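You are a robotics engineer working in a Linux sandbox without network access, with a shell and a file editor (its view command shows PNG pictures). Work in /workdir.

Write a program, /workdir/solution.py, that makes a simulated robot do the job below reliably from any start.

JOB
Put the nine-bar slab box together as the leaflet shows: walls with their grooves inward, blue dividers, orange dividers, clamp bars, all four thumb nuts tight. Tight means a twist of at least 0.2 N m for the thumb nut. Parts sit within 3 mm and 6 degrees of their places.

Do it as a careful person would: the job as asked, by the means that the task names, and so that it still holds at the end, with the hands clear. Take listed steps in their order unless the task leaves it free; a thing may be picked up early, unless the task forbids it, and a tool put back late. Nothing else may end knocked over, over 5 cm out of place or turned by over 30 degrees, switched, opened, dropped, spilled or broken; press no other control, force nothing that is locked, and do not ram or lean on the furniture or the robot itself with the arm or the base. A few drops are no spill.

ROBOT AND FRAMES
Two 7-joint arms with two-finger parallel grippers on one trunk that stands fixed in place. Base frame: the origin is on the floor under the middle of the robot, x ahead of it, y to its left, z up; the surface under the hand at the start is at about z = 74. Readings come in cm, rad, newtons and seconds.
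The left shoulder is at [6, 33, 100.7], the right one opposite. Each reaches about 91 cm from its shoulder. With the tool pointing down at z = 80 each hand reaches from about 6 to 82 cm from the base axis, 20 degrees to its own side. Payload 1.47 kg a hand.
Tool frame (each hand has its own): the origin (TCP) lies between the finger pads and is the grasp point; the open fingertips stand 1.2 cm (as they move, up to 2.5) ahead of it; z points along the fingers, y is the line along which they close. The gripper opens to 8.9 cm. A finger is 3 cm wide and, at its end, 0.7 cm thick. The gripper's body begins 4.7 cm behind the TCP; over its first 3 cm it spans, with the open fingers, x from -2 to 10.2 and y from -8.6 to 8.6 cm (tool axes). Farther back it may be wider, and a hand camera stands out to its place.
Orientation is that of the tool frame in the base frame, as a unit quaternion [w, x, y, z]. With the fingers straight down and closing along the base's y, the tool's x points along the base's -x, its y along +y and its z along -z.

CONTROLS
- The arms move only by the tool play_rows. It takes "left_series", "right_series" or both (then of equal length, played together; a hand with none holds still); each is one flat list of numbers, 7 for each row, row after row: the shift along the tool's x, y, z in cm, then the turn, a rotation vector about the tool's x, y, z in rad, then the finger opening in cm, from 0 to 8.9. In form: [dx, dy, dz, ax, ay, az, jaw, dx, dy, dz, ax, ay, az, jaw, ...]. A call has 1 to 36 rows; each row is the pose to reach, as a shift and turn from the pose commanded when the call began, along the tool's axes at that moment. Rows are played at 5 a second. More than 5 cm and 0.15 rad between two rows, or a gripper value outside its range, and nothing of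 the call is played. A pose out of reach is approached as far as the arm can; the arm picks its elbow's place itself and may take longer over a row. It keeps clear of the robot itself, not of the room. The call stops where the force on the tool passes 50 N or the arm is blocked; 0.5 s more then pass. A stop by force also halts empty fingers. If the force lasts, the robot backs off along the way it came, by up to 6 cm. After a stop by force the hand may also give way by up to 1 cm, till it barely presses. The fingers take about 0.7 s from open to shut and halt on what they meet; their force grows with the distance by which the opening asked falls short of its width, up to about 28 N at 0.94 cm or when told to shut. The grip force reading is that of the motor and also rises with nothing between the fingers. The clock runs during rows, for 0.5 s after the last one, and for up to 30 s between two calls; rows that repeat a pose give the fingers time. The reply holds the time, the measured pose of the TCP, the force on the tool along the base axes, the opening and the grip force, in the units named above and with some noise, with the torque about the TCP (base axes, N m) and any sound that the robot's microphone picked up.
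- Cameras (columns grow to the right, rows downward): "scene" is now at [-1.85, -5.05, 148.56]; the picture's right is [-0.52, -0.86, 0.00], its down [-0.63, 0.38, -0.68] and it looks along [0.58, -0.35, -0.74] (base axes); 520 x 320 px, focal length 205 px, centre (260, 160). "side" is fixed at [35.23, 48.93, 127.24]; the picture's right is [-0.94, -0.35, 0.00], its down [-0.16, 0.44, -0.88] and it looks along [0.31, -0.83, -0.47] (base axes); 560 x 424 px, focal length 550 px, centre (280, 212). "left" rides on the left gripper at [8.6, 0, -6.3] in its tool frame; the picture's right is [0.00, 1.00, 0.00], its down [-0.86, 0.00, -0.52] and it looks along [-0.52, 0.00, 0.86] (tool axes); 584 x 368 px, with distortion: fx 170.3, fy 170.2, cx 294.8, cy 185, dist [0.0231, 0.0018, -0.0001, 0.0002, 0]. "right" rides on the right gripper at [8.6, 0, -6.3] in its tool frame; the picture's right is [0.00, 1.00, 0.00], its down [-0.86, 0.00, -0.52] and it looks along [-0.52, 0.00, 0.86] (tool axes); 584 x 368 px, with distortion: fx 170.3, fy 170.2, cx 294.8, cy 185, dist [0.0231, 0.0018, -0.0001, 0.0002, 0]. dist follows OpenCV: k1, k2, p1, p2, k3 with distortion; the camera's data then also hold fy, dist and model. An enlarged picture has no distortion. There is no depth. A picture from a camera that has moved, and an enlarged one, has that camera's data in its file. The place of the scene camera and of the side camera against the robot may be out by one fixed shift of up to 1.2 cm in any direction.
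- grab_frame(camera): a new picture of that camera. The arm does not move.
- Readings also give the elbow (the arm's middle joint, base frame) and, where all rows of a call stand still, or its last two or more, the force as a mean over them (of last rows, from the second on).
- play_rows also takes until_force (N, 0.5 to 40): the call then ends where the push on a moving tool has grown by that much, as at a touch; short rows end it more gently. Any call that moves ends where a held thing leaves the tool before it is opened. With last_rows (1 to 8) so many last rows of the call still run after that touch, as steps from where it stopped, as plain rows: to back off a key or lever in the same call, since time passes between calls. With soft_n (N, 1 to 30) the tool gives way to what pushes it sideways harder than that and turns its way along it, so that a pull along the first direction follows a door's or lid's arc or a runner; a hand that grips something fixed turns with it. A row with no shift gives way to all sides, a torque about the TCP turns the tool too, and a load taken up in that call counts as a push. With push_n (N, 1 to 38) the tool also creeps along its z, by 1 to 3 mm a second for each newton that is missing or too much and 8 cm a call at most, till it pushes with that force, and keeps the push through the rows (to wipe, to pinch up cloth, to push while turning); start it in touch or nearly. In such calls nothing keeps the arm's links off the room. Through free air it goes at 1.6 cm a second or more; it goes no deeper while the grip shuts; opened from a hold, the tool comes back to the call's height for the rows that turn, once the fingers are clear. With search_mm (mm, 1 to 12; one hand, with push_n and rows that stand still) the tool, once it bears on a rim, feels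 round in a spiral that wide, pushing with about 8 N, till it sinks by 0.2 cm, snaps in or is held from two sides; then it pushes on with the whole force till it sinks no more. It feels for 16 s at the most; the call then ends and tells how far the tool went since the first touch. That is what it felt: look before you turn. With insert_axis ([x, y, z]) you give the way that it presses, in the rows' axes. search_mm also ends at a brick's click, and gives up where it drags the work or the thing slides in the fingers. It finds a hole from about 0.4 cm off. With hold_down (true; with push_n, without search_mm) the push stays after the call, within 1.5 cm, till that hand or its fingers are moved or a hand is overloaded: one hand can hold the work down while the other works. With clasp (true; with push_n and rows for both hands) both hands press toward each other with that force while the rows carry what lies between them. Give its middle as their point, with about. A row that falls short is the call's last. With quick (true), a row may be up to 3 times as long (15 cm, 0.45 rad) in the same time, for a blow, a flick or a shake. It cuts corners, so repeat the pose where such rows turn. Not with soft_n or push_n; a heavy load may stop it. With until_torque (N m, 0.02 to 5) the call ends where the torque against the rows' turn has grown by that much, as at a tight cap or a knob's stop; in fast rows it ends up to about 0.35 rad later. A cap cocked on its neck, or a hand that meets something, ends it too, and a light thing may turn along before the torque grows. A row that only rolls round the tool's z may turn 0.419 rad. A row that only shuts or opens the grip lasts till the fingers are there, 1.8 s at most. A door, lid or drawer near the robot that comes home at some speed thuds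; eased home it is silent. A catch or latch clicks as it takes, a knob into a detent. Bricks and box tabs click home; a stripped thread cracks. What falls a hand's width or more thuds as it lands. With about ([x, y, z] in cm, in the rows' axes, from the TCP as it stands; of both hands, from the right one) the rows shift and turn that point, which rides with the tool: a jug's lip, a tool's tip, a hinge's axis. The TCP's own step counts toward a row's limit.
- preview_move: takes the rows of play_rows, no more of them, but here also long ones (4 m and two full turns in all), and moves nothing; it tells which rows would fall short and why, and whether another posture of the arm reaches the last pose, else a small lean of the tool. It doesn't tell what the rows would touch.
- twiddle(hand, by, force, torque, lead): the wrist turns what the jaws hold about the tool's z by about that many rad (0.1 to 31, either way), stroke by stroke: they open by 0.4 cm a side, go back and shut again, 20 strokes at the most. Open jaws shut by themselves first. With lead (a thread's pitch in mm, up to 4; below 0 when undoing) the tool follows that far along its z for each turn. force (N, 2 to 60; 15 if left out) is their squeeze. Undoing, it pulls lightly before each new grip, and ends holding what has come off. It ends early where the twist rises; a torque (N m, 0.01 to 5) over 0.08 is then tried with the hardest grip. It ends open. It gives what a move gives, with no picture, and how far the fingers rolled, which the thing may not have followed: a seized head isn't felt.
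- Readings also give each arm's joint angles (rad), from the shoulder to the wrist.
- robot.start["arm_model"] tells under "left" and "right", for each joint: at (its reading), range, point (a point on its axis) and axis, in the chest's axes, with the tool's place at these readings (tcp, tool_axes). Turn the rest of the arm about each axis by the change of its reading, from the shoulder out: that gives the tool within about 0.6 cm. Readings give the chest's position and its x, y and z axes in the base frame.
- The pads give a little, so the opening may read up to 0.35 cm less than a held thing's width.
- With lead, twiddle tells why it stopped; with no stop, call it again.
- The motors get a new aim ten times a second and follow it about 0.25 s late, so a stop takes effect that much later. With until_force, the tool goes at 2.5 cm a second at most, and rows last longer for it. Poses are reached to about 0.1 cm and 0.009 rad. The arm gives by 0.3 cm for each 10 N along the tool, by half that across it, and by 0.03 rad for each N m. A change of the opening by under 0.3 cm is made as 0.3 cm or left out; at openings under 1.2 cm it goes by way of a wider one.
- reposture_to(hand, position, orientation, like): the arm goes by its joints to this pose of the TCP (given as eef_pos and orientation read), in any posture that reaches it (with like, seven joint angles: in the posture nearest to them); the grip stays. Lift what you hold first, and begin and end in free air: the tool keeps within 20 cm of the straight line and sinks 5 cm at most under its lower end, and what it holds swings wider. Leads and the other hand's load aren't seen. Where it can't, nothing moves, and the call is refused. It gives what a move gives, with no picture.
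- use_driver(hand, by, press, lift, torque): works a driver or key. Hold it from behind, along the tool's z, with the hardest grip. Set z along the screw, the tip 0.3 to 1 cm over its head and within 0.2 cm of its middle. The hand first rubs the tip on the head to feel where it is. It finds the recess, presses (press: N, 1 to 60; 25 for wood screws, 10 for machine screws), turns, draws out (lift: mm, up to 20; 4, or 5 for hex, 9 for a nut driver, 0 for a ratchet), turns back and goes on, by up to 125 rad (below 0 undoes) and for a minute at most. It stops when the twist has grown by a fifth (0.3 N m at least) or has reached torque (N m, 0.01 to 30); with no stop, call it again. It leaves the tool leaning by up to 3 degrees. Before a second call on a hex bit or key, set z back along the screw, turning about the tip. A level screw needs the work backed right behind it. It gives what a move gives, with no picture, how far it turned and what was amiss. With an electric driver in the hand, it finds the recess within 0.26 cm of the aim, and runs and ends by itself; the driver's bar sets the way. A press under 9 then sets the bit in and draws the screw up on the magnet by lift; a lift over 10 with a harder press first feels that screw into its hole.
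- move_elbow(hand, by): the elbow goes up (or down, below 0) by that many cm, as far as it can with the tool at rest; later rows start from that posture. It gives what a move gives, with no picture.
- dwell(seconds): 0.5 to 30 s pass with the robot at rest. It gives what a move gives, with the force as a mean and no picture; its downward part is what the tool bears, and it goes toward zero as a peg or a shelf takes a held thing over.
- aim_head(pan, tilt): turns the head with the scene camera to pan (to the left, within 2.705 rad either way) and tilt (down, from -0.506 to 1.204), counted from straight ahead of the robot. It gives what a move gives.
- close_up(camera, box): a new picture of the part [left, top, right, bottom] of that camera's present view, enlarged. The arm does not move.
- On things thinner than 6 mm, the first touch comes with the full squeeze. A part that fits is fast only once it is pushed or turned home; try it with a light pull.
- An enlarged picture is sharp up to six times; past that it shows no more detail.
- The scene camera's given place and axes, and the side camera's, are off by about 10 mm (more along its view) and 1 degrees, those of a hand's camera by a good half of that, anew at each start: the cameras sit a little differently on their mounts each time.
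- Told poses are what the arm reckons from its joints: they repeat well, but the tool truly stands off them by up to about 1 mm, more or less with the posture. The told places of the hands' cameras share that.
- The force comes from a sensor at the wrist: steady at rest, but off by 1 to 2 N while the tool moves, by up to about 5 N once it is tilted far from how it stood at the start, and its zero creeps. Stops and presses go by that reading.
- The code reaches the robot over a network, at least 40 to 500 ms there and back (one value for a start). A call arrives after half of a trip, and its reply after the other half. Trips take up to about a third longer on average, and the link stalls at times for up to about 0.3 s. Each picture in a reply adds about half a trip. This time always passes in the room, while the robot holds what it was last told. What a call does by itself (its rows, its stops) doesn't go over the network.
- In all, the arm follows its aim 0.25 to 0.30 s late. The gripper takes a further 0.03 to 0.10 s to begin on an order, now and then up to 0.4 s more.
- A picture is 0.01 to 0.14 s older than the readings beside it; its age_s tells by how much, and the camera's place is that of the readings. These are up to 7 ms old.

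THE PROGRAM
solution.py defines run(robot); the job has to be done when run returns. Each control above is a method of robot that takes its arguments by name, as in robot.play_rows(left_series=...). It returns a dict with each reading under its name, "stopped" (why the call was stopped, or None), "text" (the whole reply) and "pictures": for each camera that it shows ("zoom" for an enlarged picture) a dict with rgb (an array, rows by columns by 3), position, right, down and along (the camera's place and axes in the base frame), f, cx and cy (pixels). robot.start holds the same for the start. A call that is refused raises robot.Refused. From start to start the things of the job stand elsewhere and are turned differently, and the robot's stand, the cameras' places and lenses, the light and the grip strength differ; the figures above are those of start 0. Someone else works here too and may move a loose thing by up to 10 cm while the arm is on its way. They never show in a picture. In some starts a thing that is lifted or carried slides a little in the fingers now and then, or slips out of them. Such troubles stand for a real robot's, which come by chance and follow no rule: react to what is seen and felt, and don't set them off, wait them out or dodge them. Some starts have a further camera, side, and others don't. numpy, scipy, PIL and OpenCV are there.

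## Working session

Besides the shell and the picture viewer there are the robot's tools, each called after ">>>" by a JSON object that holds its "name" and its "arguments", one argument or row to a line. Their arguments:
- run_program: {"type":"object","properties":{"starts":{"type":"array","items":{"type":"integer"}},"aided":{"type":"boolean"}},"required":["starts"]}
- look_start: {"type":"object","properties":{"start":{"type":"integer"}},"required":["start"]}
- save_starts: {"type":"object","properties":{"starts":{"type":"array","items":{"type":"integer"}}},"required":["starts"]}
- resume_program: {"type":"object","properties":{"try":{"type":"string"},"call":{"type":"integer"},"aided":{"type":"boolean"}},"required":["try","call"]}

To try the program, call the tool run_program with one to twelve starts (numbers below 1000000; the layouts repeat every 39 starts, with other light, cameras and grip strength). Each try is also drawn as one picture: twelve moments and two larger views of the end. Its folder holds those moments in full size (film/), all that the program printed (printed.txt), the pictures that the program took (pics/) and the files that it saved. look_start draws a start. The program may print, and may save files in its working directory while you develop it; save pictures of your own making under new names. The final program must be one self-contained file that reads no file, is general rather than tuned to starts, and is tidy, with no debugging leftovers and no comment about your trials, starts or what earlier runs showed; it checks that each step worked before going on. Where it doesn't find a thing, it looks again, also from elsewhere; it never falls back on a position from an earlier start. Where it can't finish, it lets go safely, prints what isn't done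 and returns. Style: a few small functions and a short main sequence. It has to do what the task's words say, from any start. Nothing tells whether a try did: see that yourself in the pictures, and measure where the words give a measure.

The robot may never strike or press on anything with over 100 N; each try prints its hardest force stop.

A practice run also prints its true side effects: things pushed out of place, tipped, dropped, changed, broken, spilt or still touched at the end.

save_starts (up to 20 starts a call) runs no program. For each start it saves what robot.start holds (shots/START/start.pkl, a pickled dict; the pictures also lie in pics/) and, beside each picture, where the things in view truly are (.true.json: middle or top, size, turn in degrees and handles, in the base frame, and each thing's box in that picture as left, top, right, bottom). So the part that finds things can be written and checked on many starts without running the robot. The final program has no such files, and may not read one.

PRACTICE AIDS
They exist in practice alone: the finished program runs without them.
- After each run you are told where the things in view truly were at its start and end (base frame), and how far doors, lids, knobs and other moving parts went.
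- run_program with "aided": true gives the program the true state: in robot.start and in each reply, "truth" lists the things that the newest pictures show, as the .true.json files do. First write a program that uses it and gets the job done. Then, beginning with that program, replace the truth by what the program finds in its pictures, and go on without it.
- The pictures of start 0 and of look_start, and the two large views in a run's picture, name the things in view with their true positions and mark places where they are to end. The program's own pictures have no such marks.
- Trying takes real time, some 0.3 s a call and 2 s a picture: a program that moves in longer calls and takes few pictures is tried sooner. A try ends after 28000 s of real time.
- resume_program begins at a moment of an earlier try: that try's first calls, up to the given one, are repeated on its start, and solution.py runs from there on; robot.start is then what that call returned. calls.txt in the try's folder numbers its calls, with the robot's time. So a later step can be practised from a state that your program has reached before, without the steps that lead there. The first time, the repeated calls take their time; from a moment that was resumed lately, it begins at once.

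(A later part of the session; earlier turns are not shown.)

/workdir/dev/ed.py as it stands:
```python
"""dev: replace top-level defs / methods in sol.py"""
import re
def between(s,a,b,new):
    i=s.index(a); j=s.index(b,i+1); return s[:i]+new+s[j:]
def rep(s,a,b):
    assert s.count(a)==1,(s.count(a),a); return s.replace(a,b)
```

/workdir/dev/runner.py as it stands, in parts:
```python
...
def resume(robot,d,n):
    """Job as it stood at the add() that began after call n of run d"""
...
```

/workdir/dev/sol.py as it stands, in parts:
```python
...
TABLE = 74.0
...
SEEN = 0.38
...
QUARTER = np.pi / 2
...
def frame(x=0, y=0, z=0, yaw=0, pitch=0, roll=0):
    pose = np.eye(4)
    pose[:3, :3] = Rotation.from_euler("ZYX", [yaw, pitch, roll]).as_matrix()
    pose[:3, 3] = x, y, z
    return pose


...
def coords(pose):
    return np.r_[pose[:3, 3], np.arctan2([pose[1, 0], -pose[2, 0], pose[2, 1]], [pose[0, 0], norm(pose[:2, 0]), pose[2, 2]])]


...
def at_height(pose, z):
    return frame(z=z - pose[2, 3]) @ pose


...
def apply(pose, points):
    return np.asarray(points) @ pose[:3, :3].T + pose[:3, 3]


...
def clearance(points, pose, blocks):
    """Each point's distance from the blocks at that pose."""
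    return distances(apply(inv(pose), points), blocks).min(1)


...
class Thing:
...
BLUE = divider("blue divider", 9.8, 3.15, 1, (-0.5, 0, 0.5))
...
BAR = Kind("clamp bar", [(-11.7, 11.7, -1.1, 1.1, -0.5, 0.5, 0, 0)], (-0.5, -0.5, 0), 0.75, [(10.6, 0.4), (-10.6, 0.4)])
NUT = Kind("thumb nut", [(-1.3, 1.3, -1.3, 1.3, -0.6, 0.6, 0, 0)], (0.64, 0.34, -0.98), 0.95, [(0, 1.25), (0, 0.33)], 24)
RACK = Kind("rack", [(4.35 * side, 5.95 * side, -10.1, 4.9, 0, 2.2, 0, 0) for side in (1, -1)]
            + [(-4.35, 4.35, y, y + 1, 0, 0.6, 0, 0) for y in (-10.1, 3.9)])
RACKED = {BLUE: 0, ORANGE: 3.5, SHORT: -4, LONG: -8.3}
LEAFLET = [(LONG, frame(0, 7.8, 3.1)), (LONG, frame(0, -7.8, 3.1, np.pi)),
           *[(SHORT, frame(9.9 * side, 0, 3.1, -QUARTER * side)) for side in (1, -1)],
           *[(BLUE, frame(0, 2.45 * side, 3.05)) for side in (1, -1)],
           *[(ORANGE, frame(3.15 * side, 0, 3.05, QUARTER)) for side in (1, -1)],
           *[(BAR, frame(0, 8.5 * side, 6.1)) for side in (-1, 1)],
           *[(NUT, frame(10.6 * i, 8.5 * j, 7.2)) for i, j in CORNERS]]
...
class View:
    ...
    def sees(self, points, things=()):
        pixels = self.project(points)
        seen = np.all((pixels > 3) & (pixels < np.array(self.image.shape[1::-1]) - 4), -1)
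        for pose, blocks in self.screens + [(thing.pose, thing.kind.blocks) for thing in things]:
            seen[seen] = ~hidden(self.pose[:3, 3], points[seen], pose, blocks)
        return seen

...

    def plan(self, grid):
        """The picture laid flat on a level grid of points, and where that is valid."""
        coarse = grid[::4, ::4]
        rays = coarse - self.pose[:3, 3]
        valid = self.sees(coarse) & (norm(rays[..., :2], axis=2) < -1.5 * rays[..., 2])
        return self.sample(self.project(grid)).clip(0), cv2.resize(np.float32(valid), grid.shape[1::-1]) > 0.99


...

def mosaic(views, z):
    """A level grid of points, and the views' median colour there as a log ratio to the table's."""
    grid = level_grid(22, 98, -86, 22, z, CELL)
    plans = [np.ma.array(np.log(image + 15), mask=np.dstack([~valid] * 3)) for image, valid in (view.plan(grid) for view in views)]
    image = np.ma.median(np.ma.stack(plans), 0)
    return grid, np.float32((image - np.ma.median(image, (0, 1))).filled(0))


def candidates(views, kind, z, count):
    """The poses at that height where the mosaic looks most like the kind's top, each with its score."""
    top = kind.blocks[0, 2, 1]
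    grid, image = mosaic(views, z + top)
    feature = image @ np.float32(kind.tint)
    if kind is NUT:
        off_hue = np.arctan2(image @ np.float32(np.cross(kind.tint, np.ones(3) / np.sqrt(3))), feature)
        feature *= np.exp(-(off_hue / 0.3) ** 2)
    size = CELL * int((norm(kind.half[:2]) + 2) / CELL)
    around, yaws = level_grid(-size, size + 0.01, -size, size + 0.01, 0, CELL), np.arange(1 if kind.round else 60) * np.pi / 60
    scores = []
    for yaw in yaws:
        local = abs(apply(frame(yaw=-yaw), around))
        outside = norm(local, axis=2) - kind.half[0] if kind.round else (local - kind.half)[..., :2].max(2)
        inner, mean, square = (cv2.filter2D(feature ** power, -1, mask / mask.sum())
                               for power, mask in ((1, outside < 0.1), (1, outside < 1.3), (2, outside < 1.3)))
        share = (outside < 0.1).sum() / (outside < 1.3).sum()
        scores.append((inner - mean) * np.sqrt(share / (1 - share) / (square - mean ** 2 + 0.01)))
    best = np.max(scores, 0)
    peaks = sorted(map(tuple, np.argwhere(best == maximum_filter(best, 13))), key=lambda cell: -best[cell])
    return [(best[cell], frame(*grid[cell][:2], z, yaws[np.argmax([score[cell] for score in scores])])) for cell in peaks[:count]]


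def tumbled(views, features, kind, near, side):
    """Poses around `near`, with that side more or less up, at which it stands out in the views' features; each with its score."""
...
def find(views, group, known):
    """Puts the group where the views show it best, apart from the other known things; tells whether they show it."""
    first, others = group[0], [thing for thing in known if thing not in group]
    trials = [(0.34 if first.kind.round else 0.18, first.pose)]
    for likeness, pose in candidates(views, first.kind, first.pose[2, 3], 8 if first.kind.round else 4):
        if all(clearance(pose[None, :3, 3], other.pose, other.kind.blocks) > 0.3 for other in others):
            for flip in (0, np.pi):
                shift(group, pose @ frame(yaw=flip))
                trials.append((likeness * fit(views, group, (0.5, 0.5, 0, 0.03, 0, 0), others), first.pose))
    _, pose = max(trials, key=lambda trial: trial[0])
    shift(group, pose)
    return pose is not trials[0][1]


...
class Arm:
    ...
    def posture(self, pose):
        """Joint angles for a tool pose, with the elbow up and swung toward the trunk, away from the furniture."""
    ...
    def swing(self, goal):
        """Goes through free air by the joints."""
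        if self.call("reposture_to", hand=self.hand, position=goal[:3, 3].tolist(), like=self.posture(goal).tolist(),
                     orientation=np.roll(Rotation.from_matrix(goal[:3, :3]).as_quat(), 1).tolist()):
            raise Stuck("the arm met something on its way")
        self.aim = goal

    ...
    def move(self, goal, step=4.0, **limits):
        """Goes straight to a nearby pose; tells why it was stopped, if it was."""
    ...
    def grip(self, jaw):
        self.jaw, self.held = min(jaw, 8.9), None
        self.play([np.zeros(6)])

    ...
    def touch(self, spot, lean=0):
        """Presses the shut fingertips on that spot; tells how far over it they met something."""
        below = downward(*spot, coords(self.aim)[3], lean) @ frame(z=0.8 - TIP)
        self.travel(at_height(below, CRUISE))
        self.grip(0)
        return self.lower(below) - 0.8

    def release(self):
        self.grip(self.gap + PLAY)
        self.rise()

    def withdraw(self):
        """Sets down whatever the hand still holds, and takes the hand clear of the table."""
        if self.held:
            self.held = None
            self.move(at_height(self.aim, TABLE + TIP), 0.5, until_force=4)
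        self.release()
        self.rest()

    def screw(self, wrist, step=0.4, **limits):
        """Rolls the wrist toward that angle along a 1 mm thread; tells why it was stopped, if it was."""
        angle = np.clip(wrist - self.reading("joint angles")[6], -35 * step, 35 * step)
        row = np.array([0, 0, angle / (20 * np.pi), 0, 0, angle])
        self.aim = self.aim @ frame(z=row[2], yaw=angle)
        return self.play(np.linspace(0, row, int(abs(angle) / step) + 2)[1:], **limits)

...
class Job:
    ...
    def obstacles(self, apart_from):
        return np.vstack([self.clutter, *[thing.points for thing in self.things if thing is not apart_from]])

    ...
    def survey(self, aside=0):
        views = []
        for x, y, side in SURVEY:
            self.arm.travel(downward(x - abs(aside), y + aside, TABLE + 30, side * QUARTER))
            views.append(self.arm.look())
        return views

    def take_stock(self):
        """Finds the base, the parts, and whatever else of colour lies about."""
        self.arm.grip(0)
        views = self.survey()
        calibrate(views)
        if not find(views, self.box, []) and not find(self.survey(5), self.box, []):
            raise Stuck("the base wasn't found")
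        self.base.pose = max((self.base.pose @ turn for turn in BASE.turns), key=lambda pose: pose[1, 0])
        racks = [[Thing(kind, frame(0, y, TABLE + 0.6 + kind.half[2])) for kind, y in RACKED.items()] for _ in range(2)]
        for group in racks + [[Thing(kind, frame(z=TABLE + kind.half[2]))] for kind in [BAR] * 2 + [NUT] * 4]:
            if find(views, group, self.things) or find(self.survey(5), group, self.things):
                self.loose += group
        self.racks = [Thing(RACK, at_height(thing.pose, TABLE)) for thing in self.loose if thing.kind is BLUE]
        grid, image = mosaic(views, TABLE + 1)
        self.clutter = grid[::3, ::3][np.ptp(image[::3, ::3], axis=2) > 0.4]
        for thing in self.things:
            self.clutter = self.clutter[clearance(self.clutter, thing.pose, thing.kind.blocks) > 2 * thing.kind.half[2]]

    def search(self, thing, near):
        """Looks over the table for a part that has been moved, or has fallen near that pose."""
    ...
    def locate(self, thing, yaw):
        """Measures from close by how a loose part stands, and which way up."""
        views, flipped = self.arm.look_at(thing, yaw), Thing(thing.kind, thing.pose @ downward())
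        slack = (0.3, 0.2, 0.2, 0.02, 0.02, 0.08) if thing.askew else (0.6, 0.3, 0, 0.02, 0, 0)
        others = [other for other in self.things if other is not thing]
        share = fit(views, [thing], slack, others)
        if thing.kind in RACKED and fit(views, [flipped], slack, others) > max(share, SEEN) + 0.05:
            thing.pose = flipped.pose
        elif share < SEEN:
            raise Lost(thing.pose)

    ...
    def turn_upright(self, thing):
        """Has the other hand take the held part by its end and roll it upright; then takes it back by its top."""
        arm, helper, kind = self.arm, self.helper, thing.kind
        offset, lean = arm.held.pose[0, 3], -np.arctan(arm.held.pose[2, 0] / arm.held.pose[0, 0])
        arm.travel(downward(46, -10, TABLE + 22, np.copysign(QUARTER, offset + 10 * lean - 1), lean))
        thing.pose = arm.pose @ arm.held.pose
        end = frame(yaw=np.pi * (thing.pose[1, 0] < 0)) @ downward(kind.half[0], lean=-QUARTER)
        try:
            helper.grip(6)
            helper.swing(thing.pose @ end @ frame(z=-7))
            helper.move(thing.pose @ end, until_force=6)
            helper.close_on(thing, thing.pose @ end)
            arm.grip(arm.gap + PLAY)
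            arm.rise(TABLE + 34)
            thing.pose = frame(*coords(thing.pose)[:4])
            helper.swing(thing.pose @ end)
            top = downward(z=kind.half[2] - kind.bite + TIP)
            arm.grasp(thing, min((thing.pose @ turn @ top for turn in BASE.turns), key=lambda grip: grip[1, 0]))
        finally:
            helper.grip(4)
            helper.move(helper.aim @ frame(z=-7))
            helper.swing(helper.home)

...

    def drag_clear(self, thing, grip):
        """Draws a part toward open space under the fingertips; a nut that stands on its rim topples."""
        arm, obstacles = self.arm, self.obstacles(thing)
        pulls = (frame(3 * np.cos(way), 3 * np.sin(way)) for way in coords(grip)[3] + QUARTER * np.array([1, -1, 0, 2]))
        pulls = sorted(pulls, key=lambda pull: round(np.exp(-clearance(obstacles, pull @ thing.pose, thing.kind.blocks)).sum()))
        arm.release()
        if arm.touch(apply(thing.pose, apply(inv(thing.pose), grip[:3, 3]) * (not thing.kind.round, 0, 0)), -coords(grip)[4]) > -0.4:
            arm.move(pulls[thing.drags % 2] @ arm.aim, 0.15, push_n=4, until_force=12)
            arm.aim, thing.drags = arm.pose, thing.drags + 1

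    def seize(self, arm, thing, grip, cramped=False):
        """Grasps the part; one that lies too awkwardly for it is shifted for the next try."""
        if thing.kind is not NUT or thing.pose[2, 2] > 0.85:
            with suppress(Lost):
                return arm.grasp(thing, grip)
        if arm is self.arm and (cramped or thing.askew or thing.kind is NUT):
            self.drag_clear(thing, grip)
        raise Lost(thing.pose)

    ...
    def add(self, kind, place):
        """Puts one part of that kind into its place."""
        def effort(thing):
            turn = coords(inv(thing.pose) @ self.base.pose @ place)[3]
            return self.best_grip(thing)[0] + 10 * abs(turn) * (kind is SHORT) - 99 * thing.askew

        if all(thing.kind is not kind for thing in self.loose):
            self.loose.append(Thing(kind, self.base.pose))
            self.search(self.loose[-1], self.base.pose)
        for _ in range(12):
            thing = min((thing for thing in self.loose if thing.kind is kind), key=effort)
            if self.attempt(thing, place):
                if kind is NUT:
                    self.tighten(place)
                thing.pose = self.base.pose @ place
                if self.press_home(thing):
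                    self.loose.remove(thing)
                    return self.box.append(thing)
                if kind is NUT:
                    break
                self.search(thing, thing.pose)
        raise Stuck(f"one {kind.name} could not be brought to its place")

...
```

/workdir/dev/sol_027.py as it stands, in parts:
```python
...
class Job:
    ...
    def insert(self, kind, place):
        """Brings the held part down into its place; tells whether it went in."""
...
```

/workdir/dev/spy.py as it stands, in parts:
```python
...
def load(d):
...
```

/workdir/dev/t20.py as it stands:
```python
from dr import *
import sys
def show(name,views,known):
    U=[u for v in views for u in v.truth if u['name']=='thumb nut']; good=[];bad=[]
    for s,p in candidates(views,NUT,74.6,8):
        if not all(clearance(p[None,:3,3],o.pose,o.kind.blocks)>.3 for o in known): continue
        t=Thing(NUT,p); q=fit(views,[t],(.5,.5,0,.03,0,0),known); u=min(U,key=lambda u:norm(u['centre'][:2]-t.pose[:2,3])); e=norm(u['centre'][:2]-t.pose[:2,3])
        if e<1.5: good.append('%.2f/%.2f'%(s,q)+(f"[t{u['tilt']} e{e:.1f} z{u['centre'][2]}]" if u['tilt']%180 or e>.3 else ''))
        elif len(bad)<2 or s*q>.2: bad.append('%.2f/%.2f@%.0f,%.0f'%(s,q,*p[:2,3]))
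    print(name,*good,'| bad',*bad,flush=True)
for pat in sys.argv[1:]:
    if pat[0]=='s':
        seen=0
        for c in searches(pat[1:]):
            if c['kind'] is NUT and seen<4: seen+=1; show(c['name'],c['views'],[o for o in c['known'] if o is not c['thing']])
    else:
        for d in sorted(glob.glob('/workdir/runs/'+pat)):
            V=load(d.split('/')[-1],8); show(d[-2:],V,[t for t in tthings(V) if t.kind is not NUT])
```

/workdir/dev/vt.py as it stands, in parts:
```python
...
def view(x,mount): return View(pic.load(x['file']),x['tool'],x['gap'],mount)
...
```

View /workdir/pics/m1.png

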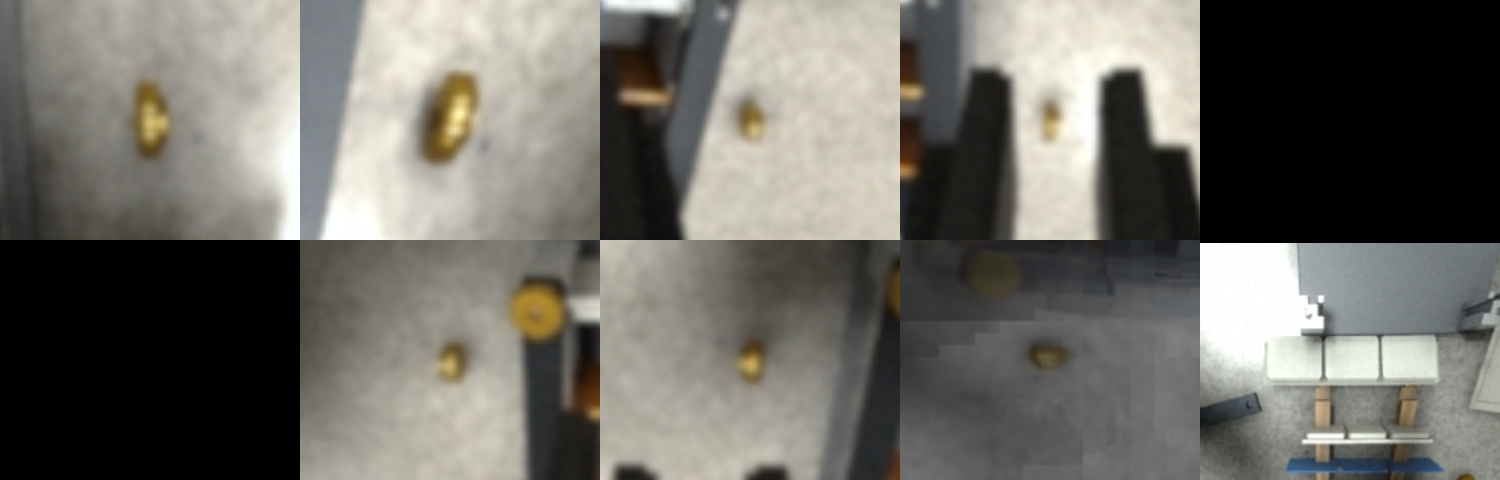

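```bash
cd /workdir/dev; export OMP_NUM_THREADS=1 OPENBLAS_NUM_THREADS=1; cp sol.py sol_028.py; python3 - <<'E'
from ed import *
s=open('sol.py').read()
s=rep(s,'def plan(self, grid):','def plan(self, grid, things=()):')
s=rep(s,'valid = self.sees(coarse) &','valid = self.sees(coarse, things) &')
s=rep(s,'def mosaic(views, z):','def mosaic(views, z, things=()):')
s=rep(s,'''    """A level grid of points, and the views' median colour there as a log ratio to the table's."""''','''    """A level grid of points, and its median colour in the views that see past the things, as a log ratio to the table's."""''')
s=rep(s,'(view.plan(grid) for view in views)]','(view.plan(grid, things) for view in views)]')
s=rep(s,'def candidates(views, kind, z, count):','def candidates(views, kind, z, others):')
s=rep(s,'mosaic(views, z + top)','mosaic(views, z + top, others if kind.round else ())')
s=rep(s,'peaks[:count]]','peaks[:5]]')
s=rep(s,'8 if first.kind.round else 4)','others)')
s=rep(s,'(0.34 if first.kind.round else 0.18, first.pose)','(0.18, first.pose)')
s=between(s,'        racks = [[Thing(kind','        grid, image = mosaic(views, TABLE + 1)','''        racks = [[Thing(kind, frame(0, y, TABLE + 0.6 + kind.half[2])) for kind, y in RACKED.items()] for _ in range(2)]
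        for group in racks + [[Thing(kind, frame(z=TABLE + kind.half[2]))] for kind in [BAR] * 2 + [NUT] * 4]:
            if find(views, group, self.things) or find(self.survey(5), group, self.things):
                self.loose += group
                self.racks += [Thing(RACK, at_height(thing.pose, TABLE)) for thing in group if thing.kind is BLUE]
''')
s=rep(s,'elif share < SEEN:','elif share < SEEN - 0.1 * thing.kind.round:')
s=rep(s,'''            helper.swing(thing.pose @ end)
''','''            helper.screw(helper.posture(thing.pose @ end)[6], 0.15)
            helper.move(thing.pose @ end)
''')
s=between(s,'    def drag_clear(self','    def seize(self','''    def drag_clear(self, thing, grip):
        """Draws a part under the fingertips away from its neighbours, or toward the robot; a nut on its rim topples."""
        def crowding(pull):
            return round(np.exp(-clearance(self.obstacles(thing), pull @ thing.pose, thing.kind.blocks)).sum())

        arm, pulls = self.arm, [frame(3 * np.cos(way), 3 * np.sin(way)) for way in coords(grip)[3] + QUARTER * np.array([1, -1, 0, 2])]
        pull = min(pulls, key=crowding if thing.kind is NUT or thing.drags % 4 == 0 else lambda pull: pull[0, 3])
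        arm.release()
        if arm.touch(apply(thing.pose, apply(inv(thing.pose), grip[:3, 3]) * (thing.kind is not NUT, 0, 0)), -coords(grip)[4]) > -0.4:
            arm.move(pull @ arm.aim, 0.15, push_n=6, until_force=12)
            arm.aim, thing.drags = arm.pose, thing.drags + 1

''')
s=rep(s,'for _ in range(12):','for _ in range(16):')
open('sol.py','w').write(s)
E
sed -i 's/candidates(views,NUT,74.6,8)/candidates(views,NUT,74.6,known)/' t20.py
(python3 t20.py s028_start67 s028_start63 s028_start68 s028_start69 > /tmp/a.txt 2>&1 &  python3 t20.py s027_start58 s027_start61 s027_start62 > /tmp/b.txt 2>&1; wait); cat /tmp/a.txt /tmp/b.txt | grep -v calib | tail -40; for r in 64 65 67; do ls ../runs/028_start$r/state* | sed 's/.*state//; s/.pkl//' | sort -n | tr '\n' ' '; echo; done
```

```text
28.67_1363 0.80/0.73 | bad 0.37/0.16@22,-70 0.34/0.25@22,-55
28.67_1405 0.61/0.39[t90 e0.5 z75.3] | bad 0.39/0.38@85,17 0.35/0.27@22,-54
28.63_1058 0.86/0.84 | bad 0.40/0.32@22,-55
28.63_1106 0.86/0.82 | bad 0.41/0.34@22,-55
28.63_1444 0.86/0.82 | bad 0.38/0.28@22,-65 0.34/0.31@22,-55
28.68_887 0.72/0.61[t90 e0.3 z75.3] | bad 0.36/0.40@84,12
28.69_633 0.77/0.67 | bad 0.37/0.27@22,-60
28.69_681 0.81/0.64 | bad 0.35/0.38@84,17
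28.69_1021 0.77/0.54 | bad 0.39/0.22@22,-65 0.38/0.28@22,-43
28.69_1278 0.73/0.55 | bad 0.36/0.16@22,-68 0.36/0.25@22,-43
27.58_621 0.88/0.89 | bad 0.36/0.50@84,17
27.58_763 | bad 0.39/0.36@22,-55 0.37/0.27@22,-70
27.58_1003 | bad 0.40/0.35@22,-55 0.40/0.51@84,17
27.58_1051 | bad 0.38/0.38@22,-55 0.35/0.31@22,-70
27.61_576 0.88/0.86 0.71/0.62[t90 e0.9 z75.3] | bad 0.37/0.33@22,-56
27.61_619 0.83/0.75 0.69/0.59[t90 e0.9 z75.3] | bad 0.35/0.35@22,-55
27.61_933 | bad 0.70/0.64@62,-10 0.37/0.51@84,17
27.61_982 0.69/0.61[t90 e1.2 z75.3] | bad 0.40/0.33@22,-55 0.40/0.52@84,17
27.62_1242 0.86/0.75 | bad 0.38/0.30@22,-56
27.62_1284 0.73/0.69 | bad 0.35/0.39@84,17
27.62_1416 0.77/0.80 | bad 0.36/0.40@84,17 0.34/0.24@22,-56
27.62_1663 | bad 0.34/0.42@84,17 0.32/0.31@22,-55
27 45 65 85 146 185 224 263 302 341 380 402 426 449 473 
27 45 68 92 117 141 166 190 215 239 264 288 311 335 360 384 411 435 462 486 513 537 564 588 616 
27 46 65 86 110 187 205 229 247 271 294 318 373 412 451 490 512 536 591 613 637 663 687 713 737 794 833 874 913 1004 1022 1046 1154 1248 1339 1363 1387 1405 
```

```bash
cd /workdir/dev; python3 - <<'E'
from ed import *
s=open('sol.py').read()
s=between(s,'    peaks = sorted(','def tumbled(','''    peaks = np.argwhere((best == maximum_filter(best, 13)) & (best > (0.48 if kind is NUT else 0)))
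    return [(best[cell], frame(*grid[cell][:2], z, yaws[np.argmax([score[cell] for score in scores])]))
            for cell in sorted(map(tuple, peaks), key=lambda cell: -best[cell])[:5]]


''')
open('sol.py','w').write(s)
E
cat > res.py <<'E'
"""practice fixture: go on from a logged moment (picked by the clock)"""
import sys; sys.path.insert(0,'/workdir/dev')
from runner import *
CASES=[('028_start67',1405),('028_start65',68),('028_start64',473)]; COUNT=1
def run(robot):
    d,n=min(CASES,key=lambda c:abs(spy.load(c[0])[c[1]][2]['clock']-robot.start['clock']))
    robot,job=resume(robot,d,n); st=pickle.load(open(f'/workdir/runs/{d}/state{n}.pkl','rb'))
    try:
        if 'near' in st: job.search(job.loose[st['index']],st['near'])
        for kind,place in LEAFLET[len(job.box)-1:][:COUNT]: job.add(kind,place)
        job.arm.withdraw(); print('done')
    except Exception: robot.say(traceback.format_exc()); print(traceback.format_exc()[-200:])
E
cp res.py ../solution.py
```

```text
(no output)
```

>>> {"name": "resume_program", "arguments": {
  "try": "028_start67",
  "call": 1405,
  "aided": true
}}

```text
start 67: the program crashed; ended at 2679 s after 0 calls; force stops 0; side effects: none; picture: runs/029_start67/film.png
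truly, at the start (base frame, cm): slab box base middle [70.0, -28.7, 78.1], turned -94.0 degrees; long wall middle [68.9, -11.7, 77.1], turned 0.0 degrees; long wall middle [68.9, -45.1, 77.1], turned -180.0 degrees; short wall middle [68.9, -7.4, 77.1], turned 0.0 degrees; short wall middle [68.9, -49.4, 77.1], turned -180.0 degrees; blue divider middle [68.9, -3.4, 77.1], turned 0.0 degrees; blue divider middle [68.9, -53.4, 77.1], turned -180.0 degrees; orange divider middle [68.9, 0.1, 77.1], turned 0.0 degrees; orange divider middle [68.9, -56.9, 77.1], turned -180.0 degrees; clamp bar middle [43.1, -3.7, 74.5], turned 118.0 degrees; clamp bar middle [39.9, -36.6, 74.5], turned -57.0 degrees; thumb nut middle [53.9, -22.1, 74.6], turned -33.0 degrees; thumb nut middle [54.1, -14.5, 74.6], turned 128.0 degrees; thumb nut middle [44.8, -51.8, 74.6], turned -100.0 degrees; thumb nut middle [50.7, -45.7, 74.6], turned 90.0 degrees; green soap strip middle [54.9, 9.8, 74.7], turned 0.0 degrees
truly, at the end (base frame, cm): slab box base middle [63.4, -28.6, 78.1], turned -93.0 degrees; long wall middle [71.3, -29.0, 77.7], turned -93.0 degrees; long wall middle [55.6, -28.1, 77.7], turned 87.0 degrees; short wall middle [64.1, -18.7, 77.7], turned -3.0 degrees; short wall middle [62.9, -38.5, 77.7], turned 176.0 degrees; blue divider middle [65.9, -28.7, 77.7], turned 87.0 degrees; blue divider middle [61.1, -28.4, 77.7], turned -93.0 degrees; orange divider middle [63.3, -31.7, 77.7], turned -3.0 degrees; orange divider middle [63.7, -25.4, 77.7], turned 177.0 degrees; clamp bar middle [55.0, -28.2, 80.7], turned 86.0 degrees; clamp bar middle [72.0, -29.2, 80.7], turned 87.0 degrees; thumb nut middle [72.5, -18.5, 81.8], turned -41.0 degrees; thumb nut middle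 [48.7, -24.9, 75.3], turned -91.0 degrees; thumb nut middle [55.6, -17.5, 81.8], turned 2.0 degrees; thumb nut middle [71.3, -39.7, 81.8], turned 165.0 degrees; green soap strip middle [54.9, 40.3, 74.7], turned -1.0 degrees
Traceback (most recent call last):
  File "solution.py", line 6, in run
    d,n=min(CASES,key=lambda c:abs(spy.load(c[0])[c[1]][2]['clock']-robot.start['clock']))
        ~~~^^^^^^^^^^^^^^^^^^^^^^^^^^^^^^^^^^^^^^^^^^^^^^^^^^^^^^^^^^^^^^^^^^^^^^^^^^^^^^^
  File "solution.py", line 6, in <lambda>
    d,n=min(CASES,key=lambda c:abs(spy.load(c[0])[c[1]][2]['clock']-robot.start['clock']))
                                   ~~~~~~~~~~~~~~~~~~~~~~~^^^^^^^^^
KeyError: 'clock'
```

>>> {"name": "resume_program", "arguments": {
  "try": "028_start65",
  "call": 68,
  "aided": true
}}

```text
start 65: the program crashed; ended at 137 s after 0 calls; force stops 0; side effects: none; picture: runs/030_start65/film.png
truly, at the start (base frame, cm): slab box base middle [70.8, -27.7, 78.1], turned -90.0 degrees; long wall middle [68.9, -11.7, 77.1], turned 0.0 degrees; long wall middle [68.9, -45.1, 77.1], turned -180.0 degrees; short wall middle [68.9, -7.4, 77.1], turned 0.0 degrees; short wall middle [68.9, -49.4, 77.1], turned -180.0 degrees; blue divider middle [68.9, -3.4, 77.1], turned 0.0 degrees; blue divider middle [68.9, -53.4, 77.1], turned -180.0 degrees; orange divider middle [68.9, 0.1, 77.1], turned 0.0 degrees; orange divider middle [68.9, -56.9, 77.1], turned -180.0 degrees; clamp bar middle [44.3, -48.9, 74.5], turned 14.0 degrees; clamp bar middle [46.8, -31.7, 74.5], turned -154.0 degrees; thumb nut middle [51.5, -9.7, 74.6], turned -11.0 degrees; thumb nut middle [48.8, -19.7, 74.6], turned -175.0 degrees; thumb nut middle [62.4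, -68.3, 74.6], turned 160.0 degrees; thumb nut middle [84.7, -57.0, 74.6], turned 77.0 degrees; green soap strip middle [54.9, 9.8, 74.7], turned 0.0 degrees
truly, at the end (base frame, cm): slab box base middle [70.8, -27.7, 78.1], turned -90.0 degrees; long wall middle [68.9, -11.7, 77.1], turned 0.0 degrees; long wall middle [66.9, -41.8, 76.0], turned -180.0 degrees; short wall middle [68.9, -7.4, 77.1], turned 0.0 degrees; short wall middle [68.9, -49.4, 77.1], turned -180.0 degrees; blue divider middle [68.9, -3.4, 77.1], turned 0.0 degrees; blue divider middle [68.9, -53.4, 77.1], turned -180.0 degrees; orange divider middle [68.9, 0.1, 77.1], turned 0.0 degrees; orange divider middle [68.9, -56.9, 77.1], turned -180.0 degrees; clamp bar middle [44.3, -48.9, 74.5], turned 14.0 degrees; clamp bar middle [40.0, -30.9, 74.5], turned -87.0 degrees; thumb nut middle [51.5, -9.7, 74.6], turned -11.0 degrees; thumb nut middle [48.8, -19.7, 74.6], turned -175.0 degrees; thumb nut middle [62.4, -68.3, 74.6], turned 160.0 degrees; thumb nut middle [84.7, -57.0, 74.6], turned 77.0 degrees; green soap strip middle [54.9, 40.3, 74.7], turned -1.0 degrees
Traceback (most recent call last):
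  File "solution.py", line 6, in run
    d,n=min(CASES,key=lambda c:abs(spy.load(c[0])[c[1]][2]['clock']-robot.start['clock']))
        ~~~^^^^^^^^^^^^^^^^^^^^^^^^^^^^^^^^^^^^^^^^^^^^^^^^^^^^^^^^^^^^^^^^^^^^^^^^^^^^^^^
  File "solution.py", line 6, in <lambda>
    d,n=min(CASES,key=lambda c:abs(spy.load(c[0])[c[1]][2]['clock']-robot.start['clock']))
                                   ~~~~~~~~~~~~~~~~~~~~~~~^^^^^^^^^
KeyError: 'clock'
```

>>> {"name": "resume_program", "arguments": {
  "try": "028_start64",
  "call": 473,
  "aided": true
}}

```text
start 64: the program crashed; ended at 688 s after 0 calls; force stops 0; side effects: none; picture: runs/031_start64/film.png
truly, at the start (base frame, cm): slab box base middle [75.9, -34.9, 78.1], turned -94.0 degrees; long wall middle [73.9, -16.7, 77.1], turned 0.0 degrees; long wall middle [73.9, -50.1, 77.1], turned -180.0 degrees; short wall middle [73.9, -12.4, 77.1], turned 0.0 degrees; short wall middle [73.9, -54.4, 77.1], turned -180.0 degrees; blue divider middle [73.9, -8.4, 77.1], turned 0.0 degrees; blue divider middle [73.9, -58.4, 77.1], turned -180.0 degrees; orange divider middle [73.9, -4.9, 77.1], turned 0.0 degrees; orange divider middle [73.9, -61.9, 77.1], turned -180.0 degrees; clamp bar middle [61.7, -36.2, 74.5], turned -86.0 degrees; clamp bar middle [56.6, -38.3, 74.5], turned -93.0 degrees; thumb nut middle [59.0, -12.3, 74.6], turned -64.0 degrees; thumb nut middle [50.6, -11.4, 74.6], turned 87.0 degrees; thumb nut middle [47.5, -28.0, 74.6], turned 126.0 degrees; thumb nut middle [51.9, -39.2, 74.6], turned 92.0 degrees; green soap strip middle [59.9, 35.3, 74.7], turned -1.0 degrees
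truly, at the end (base frame, cm): slab box base middle [64.8, -34.6, 78.1], turned -94.0 degrees; long wall middle [56.9, -34.1, 77.7], turned 86.0 degrees; long wall middle [72.6, -35.1, 77.7], turned -94.0 degrees; short wall middle [65.5, -24.8, 77.7], turned -4.0 degrees; short wall middle [64.2, -44.5, 77.7], turned 176.0 degrees; blue divider middle [62.4, -34.5, 77.7], turned 86.0 degrees; blue divider middle [67.2, -34.8, 77.7], turned -94.0 degrees; orange divider middle [65.0, -31.5, 77.7], turned -4.0 degrees; orange divider middle [67.8, -47.9, 76.2], turned 176.0 degrees; clamp bar middle [46.0, -46.1, 74.5], turned -63.0 degrees; clamp bar middle [37.0, -46.1, 74.5], turned -68.0 degrees; thumb nut middle [59.0, -12.3, 74.6], turned -64.0 degrees; thumb nut middle [50.6, -11.4, 74.6], turned 87.0 degrees; thumb nut middle [47.5, -28.0, 74.6], turned 126.0 degrees; thumb nut middle [40.1, -25.0, 74.6], turned 106.0 degrees; green soap strip middle [59.9, 35.3, 74.7], turned -1.0 degrees
Traceback (most recent call last):
  File "solution.py", line 6, in run
    d,n=min(CASES,key=lambda c:abs(spy.load(c[0])[c[1]][2]['clock']-robot.start['clock']))
        ~~~^^^^^^^^^^^^^^^^^^^^^^^^^^^^^^^^^^^^^^^^^^^^^^^^^^^^^^^^^^^^^^^^^^^^^^^^^^^^^^^
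  File "solution.py", line 6, in <lambda>
    d,n=min(CASES,key=lambda c:abs(spy.load(c[0])[c[1]][2]['clock']-robot.start['clock']))
                                   ~~~~~~~~~~~~~~~~~~~~~~~^^^^^^^^^
KeyError: 'clock'
```

```bash
cd /workdir/dev; python3 - <<'E'
from ed import *
s=open('res.py').read()
s=between(s,"    d,n=min(","    robot,job=","    now=robot.dwell(seconds=0.5)['clock']; d,n=min(CASES,key=lambda c:abs(clock(*c)-now))\n")
s=rep(s,"def run(","def clock(d,n): return max(r.get('clock',0) for _,_,r in spy.load(d)[:n+1])\ndef run(")
open('res.py','w').write(s)
import res; print([res.clock(*c) for c in res.CASES])
E
cp res.py ../solution.py
```

```text
[2679.1, 137.0, 687.2]
```

>>> {"name": "resume_program", "arguments": {
  "try": "028_start67",
  "call": 1405,
  "aided": true
}}

```text
start 67: the program ran to its end; ended at 3351 s after 336 calls; force stops 0; side effects: none; picture: runs/032_start67/film.png
truly, at the start (base frame, cm): slab box base middle [70.0, -28.7, 78.1], turned -94.0 degrees; long wall middle [68.9, -11.7, 77.1], turned 0.0 degrees; long wall middle [68.9, -45.1, 77.1], turned -180.0 degrees; short wall middle [68.9, -7.4, 77.1], turned 0.0 degrees; short wall middle [68.9, -49.4, 77.1], turned -180.0 degrees; blue divider middle [68.9, -3.4, 77.1], turned 0.0 degrees; blue divider middle [68.9, -53.4, 77.1], turned -180.0 degrees; orange divider middle [68.9, 0.1, 77.1], turned 0.0 degrees; orange divider middle [68.9, -56.9, 77.1], turned -180.0 degrees; clamp bar middle [43.1, -3.7, 74.5], turned 118.0 degrees; clamp bar middle [39.9, -36.6, 74.5], turned -57.0 degrees; thumb nut middle [53.9, -22.1, 74.6], turned -33.0 degrees; thumb nut middle [54.1, -14.5, 74.6], turned 128.0 degrees; thumb nut middle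 [44.8, -51.8, 74.6], turned -100.0 degrees; thumb nut middle [50.7, -45.7, 74.6], turned 90.0 degrees; green soap strip middle [54.9, 9.8, 74.7], turned 0.0 degrees
truly, at the end (base frame, cm): slab box base middle [63.1, -28.8, 78.1], turned -95.0 degrees; long wall middle [71.0, -29.4, 77.7], turned -95.0 degrees; long wall middle [55.3, -28.1, 77.7], turned 85.0 degrees; short wall middle [64.0, -18.9, 77.7], turned -5.0 degrees; short wall middle [62.4, -38.7, 77.7], turned 175.0 degrees; blue divider middle [65.6, -28.9, 77.7], turned 85.0 degrees; blue divider middle [60.8, -28.5, 77.7], turned -95.0 degrees; orange divider middle [63.0, -31.9, 77.7], turned -5.0 degrees; orange divider middle [63.5, -25.6, 77.7], turned 175.0 degrees; clamp bar middle [54.7, -28.2, 80.7], turned 85.0 degrees; clamp bar middle [71.7, -29.5, 80.7], turned 85.0 degrees; thumb nut middle [53.8, -38.6, 81.8], turned 92.0 degrees; thumb nut middle [55.5, -17.5, 81.8], turned 3.0 degrees; green soap strip middle [54.9, 40.3, 74.7], turned -1.0 degrees; yellow soap strip middle [54.9, 35.9, 74.7], turned 0.0 degrees; purple soap strip middle [54.9, 31.6, 74.7], turned 1.0 degrees
done
```

>>> {"name": "resume_program", "arguments": {
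  "try": "028_start65",
  "call": 68,
  "aided": true
}}

```text
start 65: the program ran to its end; ended at 1272 s after 666 calls; force stops 0; side effects: none; picture: runs/033_start65/film.png
truly, at the start (base frame, cm): slab box base middle [70.8, -27.7, 78.1], turned -90.0 degrees; long wall middle [68.9, -11.7, 77.1], turned 0.0 degrees; long wall middle [68.9, -45.1, 77.1], turned -180.0 degrees; short wall middle [68.9, -7.4, 77.1], turned 0.0 degrees; short wall middle [68.9, -49.4, 77.1], turned -180.0 degrees; blue divider middle [68.9, -3.4, 77.1], turned 0.0 degrees; blue divider middle [68.9, -53.4, 77.1], turned -180.0 degrees; orange divider middle [68.9, 0.1, 77.1], turned 0.0 degrees; orange divider middle [68.9, -56.9, 77.1], turned -180.0 degrees; clamp bar middle [44.3, -48.9, 74.5], turned 14.0 degrees; clamp bar middle [46.8, -31.7, 74.5], turned -154.0 degrees; thumb nut middle [51.5, -9.7, 74.6], turned -11.0 degrees; thumb nut middle [48.8, -19.7, 74.6], turned -175.0 degrees; thumb nut middle [62.4, -68.3, 74.6], turned 160.0 degrees; thumb nut middle [84.7, -57.0, 74.6], turned 77.0 degrees; green soap strip middle [54.9, 9.8, 74.7], turned 0.0 degrees
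truly, at the end (base frame, cm): slab box base middle [70.6, -27.2, 78.1], turned -92.0 degrees; long wall middle [68.9, -11.7, 77.1], turned 0.0 degrees; long wall middle [62.8, -26.9, 77.7], turned 88.0 degrees; short wall middle [68.9, -7.4, 77.1], turned 0.0 degrees; short wall middle [68.8, -49.4, 77.1], turned 179.0 degrees; blue divider middle [68.9, -3.4, 77.1], turned 0.0 degrees; blue divider middle [68.9, -53.4, 77.1], turned -180.0 degrees; orange divider middle [68.9, 0.1, 77.1], turned 0.0 degrees; orange divider middle [68.9, -56.9, 77.1], turned -180.0 degrees; clamp bar middle [44.3, -48.9, 74.5], turned 14.0 degrees; clamp bar middle [40.0, -30.9, 74.5], turned -87.0 degrees; thumb nut middle [51.5, -9.7, 74.6], turned -11.0 degrees; thumb nut middle [48.8, -19.7, 74.6], turned -175.0 degrees; thumb nut middle [62.4, -68.3, 74.6], turned 160.0 degrees; thumb nut middle [84.7, -57.0, 74.6], turned 77.0 degrees; green soap strip middle [54.9, 40.3, 74.7], turned -1.0 degrees
done
```

>>> {"name": "resume_program", "arguments": {
  "try": "028_start64",
  "call": 473,
  "aided": true
}}

```text
start 64: the program ran to its end; ended at 1689 s after 591 calls; force stops 0; side effects: none; picture: runs/034_start64/film.png
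truly, at the start (base frame, cm): slab box base middle [75.9, -34.9, 78.1], turned -94.0 degrees; long wall middle [73.9, -16.7, 77.1], turned 0.0 degrees; long wall middle [73.9, -50.1, 77.1], turned -180.0 degrees; short wall middle [73.9, -12.4, 77.1], turned 0.0 degrees; short wall middle [73.9, -54.4, 77.1], turned -180.0 degrees; blue divider middle [73.9, -8.4, 77.1], turned 0.0 degrees; blue divider middle [73.9, -58.4, 77.1], turned -180.0 degrees; orange divider middle [73.9, -4.9, 77.1], turned 0.0 degrees; orange divider middle [73.9, -61.9, 77.1], turned -180.0 degrees; clamp bar middle [61.7, -36.2, 74.5], turned -86.0 degrees; clamp bar middle [56.6, -38.3, 74.5], turned -93.0 degrees; thumb nut middle [59.0, -12.3, 74.6], turned -64.0 degrees; thumb nut middle [50.6, -11.4, 74.6], turned 87.0 degrees; thumb nut middle [47.5, -28.0, 74.6], turned 126.0 degrees; thumb nut middle [51.9, -39.2, 74.6], turned 92.0 degrees; green soap strip middle [59.9, 35.3, 74.7], turned -1.0 degrees
truly, at the end (base frame, cm): slab box base middle [64.8, -34.5, 78.1], turned -94.0 degrees; long wall middle [57.0, -34.1, 77.7], turned 87.0 degrees; long wall middle [72.6, -35.0, 77.7], turned -94.0 degrees; short wall middle [65.5, -24.7, 77.7], turned -3.0 degrees; short wall middle [64.2, -44.4, 77.7], turned 177.0 degrees; blue divider middle [62.5, -34.4, 77.7], turned 86.0 degrees; blue divider middle [67.3, -34.7, 77.7], turned -93.0 degrees; orange divider middle [65.0, -31.4, 77.7], turned -3.0 degrees; orange divider middle [46.7, 10.1, 74.1], turned -2.0 degrees; clamp bar middle [46.0, -46.1, 74.5], turned -63.0 degrees; clamp bar middle [37.0, -46.1, 74.5], turned -68.0 degrees; thumb nut middle [59.0, -12.3, 74.6], turned -64.0 degrees; thumb nut middle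 [50.6, -11.4, 74.6], turned 87.0 degrees; thumb nut middle [47.5, -28.0, 74.6], turned 126.0 degrees; thumb nut middle [40.1, -25.0, 74.6], turned 106.0 degrees; green soap strip middle [59.9, 35.3, 74.7], turned -1.0 degrees
 68, in call
           ~~~~~~~~~~~~^^
Refused: it found no way there; nothing moved
```

```bash
cd /workdir; dev/es 034_start64 '.' | sed 's/orange divider//' | grep -v 'ease_in\|#fit' | cut -c1-170 | head -30; W=130 dev/lg 034_start64 | grep -A22 -m1 '#turn_upright' | sed -E 's/ T=\[[^]]*\]//'; echo; dev/es 033_start65 . | sed 's/long wall//' | grep 'find_fallen\|turn_up' | sed 's/.*true//' | tr '\n' ';'; echo; dev/es 032_start67 . | sed 's/thumb nut//' | cut -c1-110
```

```text
2:#add  [-3.15 0 3.05 90 0 0]
20:#turn_upright @[67.7 -47.7 76. 175.9]
29:22 play_ p=[46.01,0.72,94.05] a=-179.9,-28.1,88.9 F=[0.5,1.2,0.9] g=0.29 left hand out of reach, approached as far as the arm can: row 15 (row 15: joint 2, 7 at its en
30:23 play_ p=[46.03,0.61,94.09] a=-179.7,-29.2,89.0 F=[0.5,1.3,0.8] g=0.29 left hand out of reach, approached as far as the arm can: row 1 (row 1: joint 2, 7 at its end 
32:24 repos p=[45.96,-7.11,101.94] a=-89.8,-0.0,-0.2 F=[0.2,-0.7,-0.2] g=1.67 the left forearm leant on something, up to 27 N
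33:25 play_ p=[45.96,-7.11,101.95] a=-89.8,-0.0,-0.2 F=[0.1,-0.8,-0.3] g=1.67 the left forearm leant on something, up to 24 N
34:26 play_ p=[45.96,-7.11,101.95] a=-89.8,-0.0,-0.2 F=[0.2,-0.8,-0.1] g=1.67 the left forearm leant on something, up to 24 N
35:27 play_ p=[46.04,-7.13,96.79] a=-89.8,-0.0,0.0 F=[-0.8,-1.2,1.8] g=1.67 the left forearm leant on something, up to 24 N | stopped in row 13 (right hand): the force on
37:#grasp raised Lost [46.01 -7.05 93.79 -90 0 0]
38:28 play_ p=[45.92,0.61,93.79] a=-179.7,-28.5,88.7 F=[0.3,1.2,0.7] g=4.0 the left forearm leant on something, up to 9 N | heard: thud
39:29 play_ p=[45.82,2.87,93.91] a=179.9,-28.6,88.1 F=[0.2,0.8,0.9] g=4.0 left hand out of reach, approached as far as the arm can: row 1 (row 1: joint 2, 7 at its end (1
41:#turn_upright raised Lost [46.01 -7.05 93.79 -90 0 0]
73: #find_fallen  True at [53.7 1.18 74.15 -70.66 0.29 91.55] true [53.8, 1.2, 74.1] -71.0 90
92:#turn_upright @[53.7 1.3 74.3 -70.7]
101:81 play_ p=[46.07,-0.76,94.1] a=-179.9,-29.8,89.2 F=[0.3,1.2,0.8] g=0.29 left hand out of reach, approached as far as the arm can: row 16 (row 16: joint 2, 7 at its e
103:82 repos p=[45.87,-8.64,102.0] a=-90.0,-0.0,0.0 F=[0.1,-1.2,-0.3] g=6.32 the left forearm leant on something, up to 36 N
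104:83 play_ p=[45.87,-8.71,102.0] a=-90.0,-0.0,0.2 F=[0.0,-1.1,-0.4] g=1.64 the left forearm leant on something, up to 34 N
105:84 play_ p=[45.86,-8.7,102.0] a=-90.0,-0.0,0.2 F=[0.1,-1.0,-0.4] g=1.64 the left forearm leant on something, up to 33 N
106:85 play_ p=[45.94,-8.77,96.83] a=-90.0,-0.0,0.2 F=[-1.1,-1.9,1.8] g=1.64 the left forearm leant on something, up to 33 N | stopped in row 13 (right hand): the force o
108:#grasp raised Lost [45.94 -8.62 93.86 -90 0 0]
109:86 play_ p=[45.94,-0.93,93.84] a=-179.9,-29.2,89.1 F=[0.1,1.0,1.2] g=4.0 the left forearm leant on something, up to 9 N | heard: thud
110:87 play_ p=[46.16,2.24,93.94] a=-179.6,-28.8,88.4 F=[0.1,1.2,1.0] g=4.0 left hand out of reach, approached as far as the arm can: row 2 (row 2: joint 2, 7 at its end 
112:#turn_upright raised Lost [45.94 -8.62 93.86 -90 0 0]
144: #find_fallen  True at [27.75 -10.76 76.42 -89.81 -0.1 -27.36] true [65.0, -31.4, 77.7] -3.0 0
186: #find_fallen  True at [27.81 -11.27 76.4 -90.11 0.55 -27.63] true [65.0, -31.4, 77.7] -3.0 0
228: #find_fallen  True at [27.77 -11.12 76.32 -89.57 -1.06 -27.57] true [65.0, -31.4, 77.7] -3.0 0
270: #find_fallen  True at [27.71 -11.14 76.22 -90.42 0.51 -27.06] true [65.0, -31.4, 77.7] -3.0 0
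312: #find_fallen  True at [27.5 -11.25 75.78 -89.51 -1.3 -28.59] true [65.0, -31.4, 77.7] -3.0 0
354: #find_fallen  True at [27.52 -11.13 75.83 -89.48 -0.42 -28.62] true [65.0, -31.4, 77.7] -3.0 0
396: #find_fallen  True at [27.51 -11.08 75.85 -89.87 -0.84 -28.41] true [65.0, -31.4, 77.7] -3.0 0
#turn_upright orange divider@[67.7 -47.7 76. 175.9]
14 repos p=[55.29,-29.32,94.8] a=42.8,0.4,15.9 F=[0.6,0.3,-0.3] g=0.29
15 repos p=[46.0,-10.06,95.99] a=90.0,-0.1,-0.2 F=[0.4,-0.8,-0.8] g=0.29
16 play_ p=[43.98,39.63,106.01] a=0.2,0.1,0.2 F=[0.2,0.7,-0.4] g=5.99
17 repos p=[46.04,7.71,93.79] a=153.5,89.7,116.6 F=[0.1,1.5,1.3] g=5.99
18 play_ p=[46.01,0.62,93.78] a=149.1,89.7,121.0 F=[0.2,1.1,0.9] g=5.99
19 play_ p=[46.02,0.62,93.77] a=153.5,89.7,116.6 F=[0.6,1.0,0.8] g=0.29
20 play_ p=[46.01,-10.05,95.99] a=90.1,-0.1,-0.1 F=[0.3,-0.9,-0.1] g=1.67
21 play_ p=[45.95,-10.02,108.0] a=90.0,-0.1,-0.2 F=[0.1,-0.5,-0.3] g=1.67
22 play_ p=[46.01,0.72,94.05] a=-179.9,-28.1,88.9 F=[0.5,1.2,0.9] g=0.29 left hand out of reach, approached as
23 play_ p=[46.03,0.61,94.09] a=-179.7,-29.2,89.0 F=[0.5,1.3,0.8] g=0.29 left hand out of reach, approached as
#grasp orange divider@[46. -7. 93.8 -90] [46.01 -7.05 95.94 -90 0 180]
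24 repos p=[45.96,-7.11,101.94] a=-89.8,-0.0,-0.2 F=[0.2,-0.7,-0.2] g=1.67 the left forearm leant on something,
25 play_ p=[45.96,-7.11,101.95] a=-89.8,-0.0,-0.2 F=[0.1,-0.8,-0.3] g=1.67 the left forearm leant on something, 
26 play_ p=[45.96,-7.11,101.95] a=-89.8,-0.0,-0.2 F=[0.2,-0.8,-0.1] g=1.67 the left forearm leant on something,
27 play_ p=[46.04,-7.13,96.79] a=-89.8,-0.0,0.0 F=[-0.8,-1.2,1.8] g=1.67 the left forearm leant on something, u
 #lower -> 0.85 [46.01 -7.05 95.94 -90 0 180]
#grasp raised Lost [46.01 -7.05 93.79 -90 0 0]
28 play_ p=[45.92,0.61,93.79] a=-179.7,-28.5,88.7 F=[0.3,1.2,0.7] g=4.0 the left forearm leant on something, u
29 play_ p=[45.82,2.87,93.91] a=179.9,-28.6,88.1 F=[0.2,0.8,0.9] g=4.0 left hand out of reach, approached as f
30 repos p=[43.98,39.6,106.01] a=0.1,-0.0,-0.1 F=[0.3,-0.2,-0.4] g=4.0
#turn_upright raised Lost [46.01 -7.05 93.79 -90 0 0]
31 play_ p=[43.97,39.6,105.97] a=0.1,-0.0,0.0 F=[0.0,0.4,0.1] g=5.4

 [66.9, -41.8, 76.0] -180.0 51; [69.8, -41.7, 76.0] -180.0 51; [68.3, -41.8, 76.0] -180.0 51; [66.8, -41.8, 76.0] -180.0 51; [65.0, -41.6, 75.9] -180.0 53; [67.9, -41.6, 75.9] 180.0 53; [66.8, -41.6, 75.9] 180.0 53; [65.6, -41.4, 75.8] 180.0 55; [64.2, -41.4, 75.8] 180.0 55; [62.0, -41.3, 75.8] 180.0 56; [59.2, -42.0, 75.9] -174.0 52; [57.5, -43.2, 76.0] -165.0 50;713:#turn_upright @[57.5 -43.2 75.9 -165.2];722:#turn_upright raised Lost [46. -5.29 90.92 -90.11 -17.27 -0.24]; [45.9, -4.7, 76.5] -90.0 0;
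27: #find   True at [49.03 -24.99 74.6 0.69] 1.5s
28:#add  [-10.6 8.5 7.2 0 0 0]
36: #fit   q=0.43 at [49.13 -24.91 74.6 0.22]  true [48.7, -24.9, 75.3] -91.0 90
66: #start_nut -> False
89: #start_nut -> False
112: #start_nut -> False
113:#turn_over @[49.1 -24.9 74.6 0.2]
132:#grasp raised Lost [45.99 -63.99 74.6 -52.8 0 0]
133:#drag_clear @[46. -64. 74.6 -52.8] [45.26 -64.93 76.78 -127.8 29.79 180]
142:#turn_over raised Lost [45.99 -63.99 74.6 -52.8 0 0]
174: #find   True at [47.25 -63.85 74.6 0.27] 1.5s
184: #fit   q=0.62 at [47.21 -63.8 74.6 0.63]  true [47.2, -63.8, 74.6] -124.0 180
212: #start_nut -> False
235: #start_nut -> False
258: #start_nut -> False
259:#turn_over @[47.2 -63.8 74.6 0.6]
319: #fit   q=0.77 at [46.35 -63.45 74.6 -8.06]  true [46.4, -63.5, 74.6] 67.0 0
341: #start_nut -> True
345:#tighten [-10.6 8.5 7.2 0 0 0]
```

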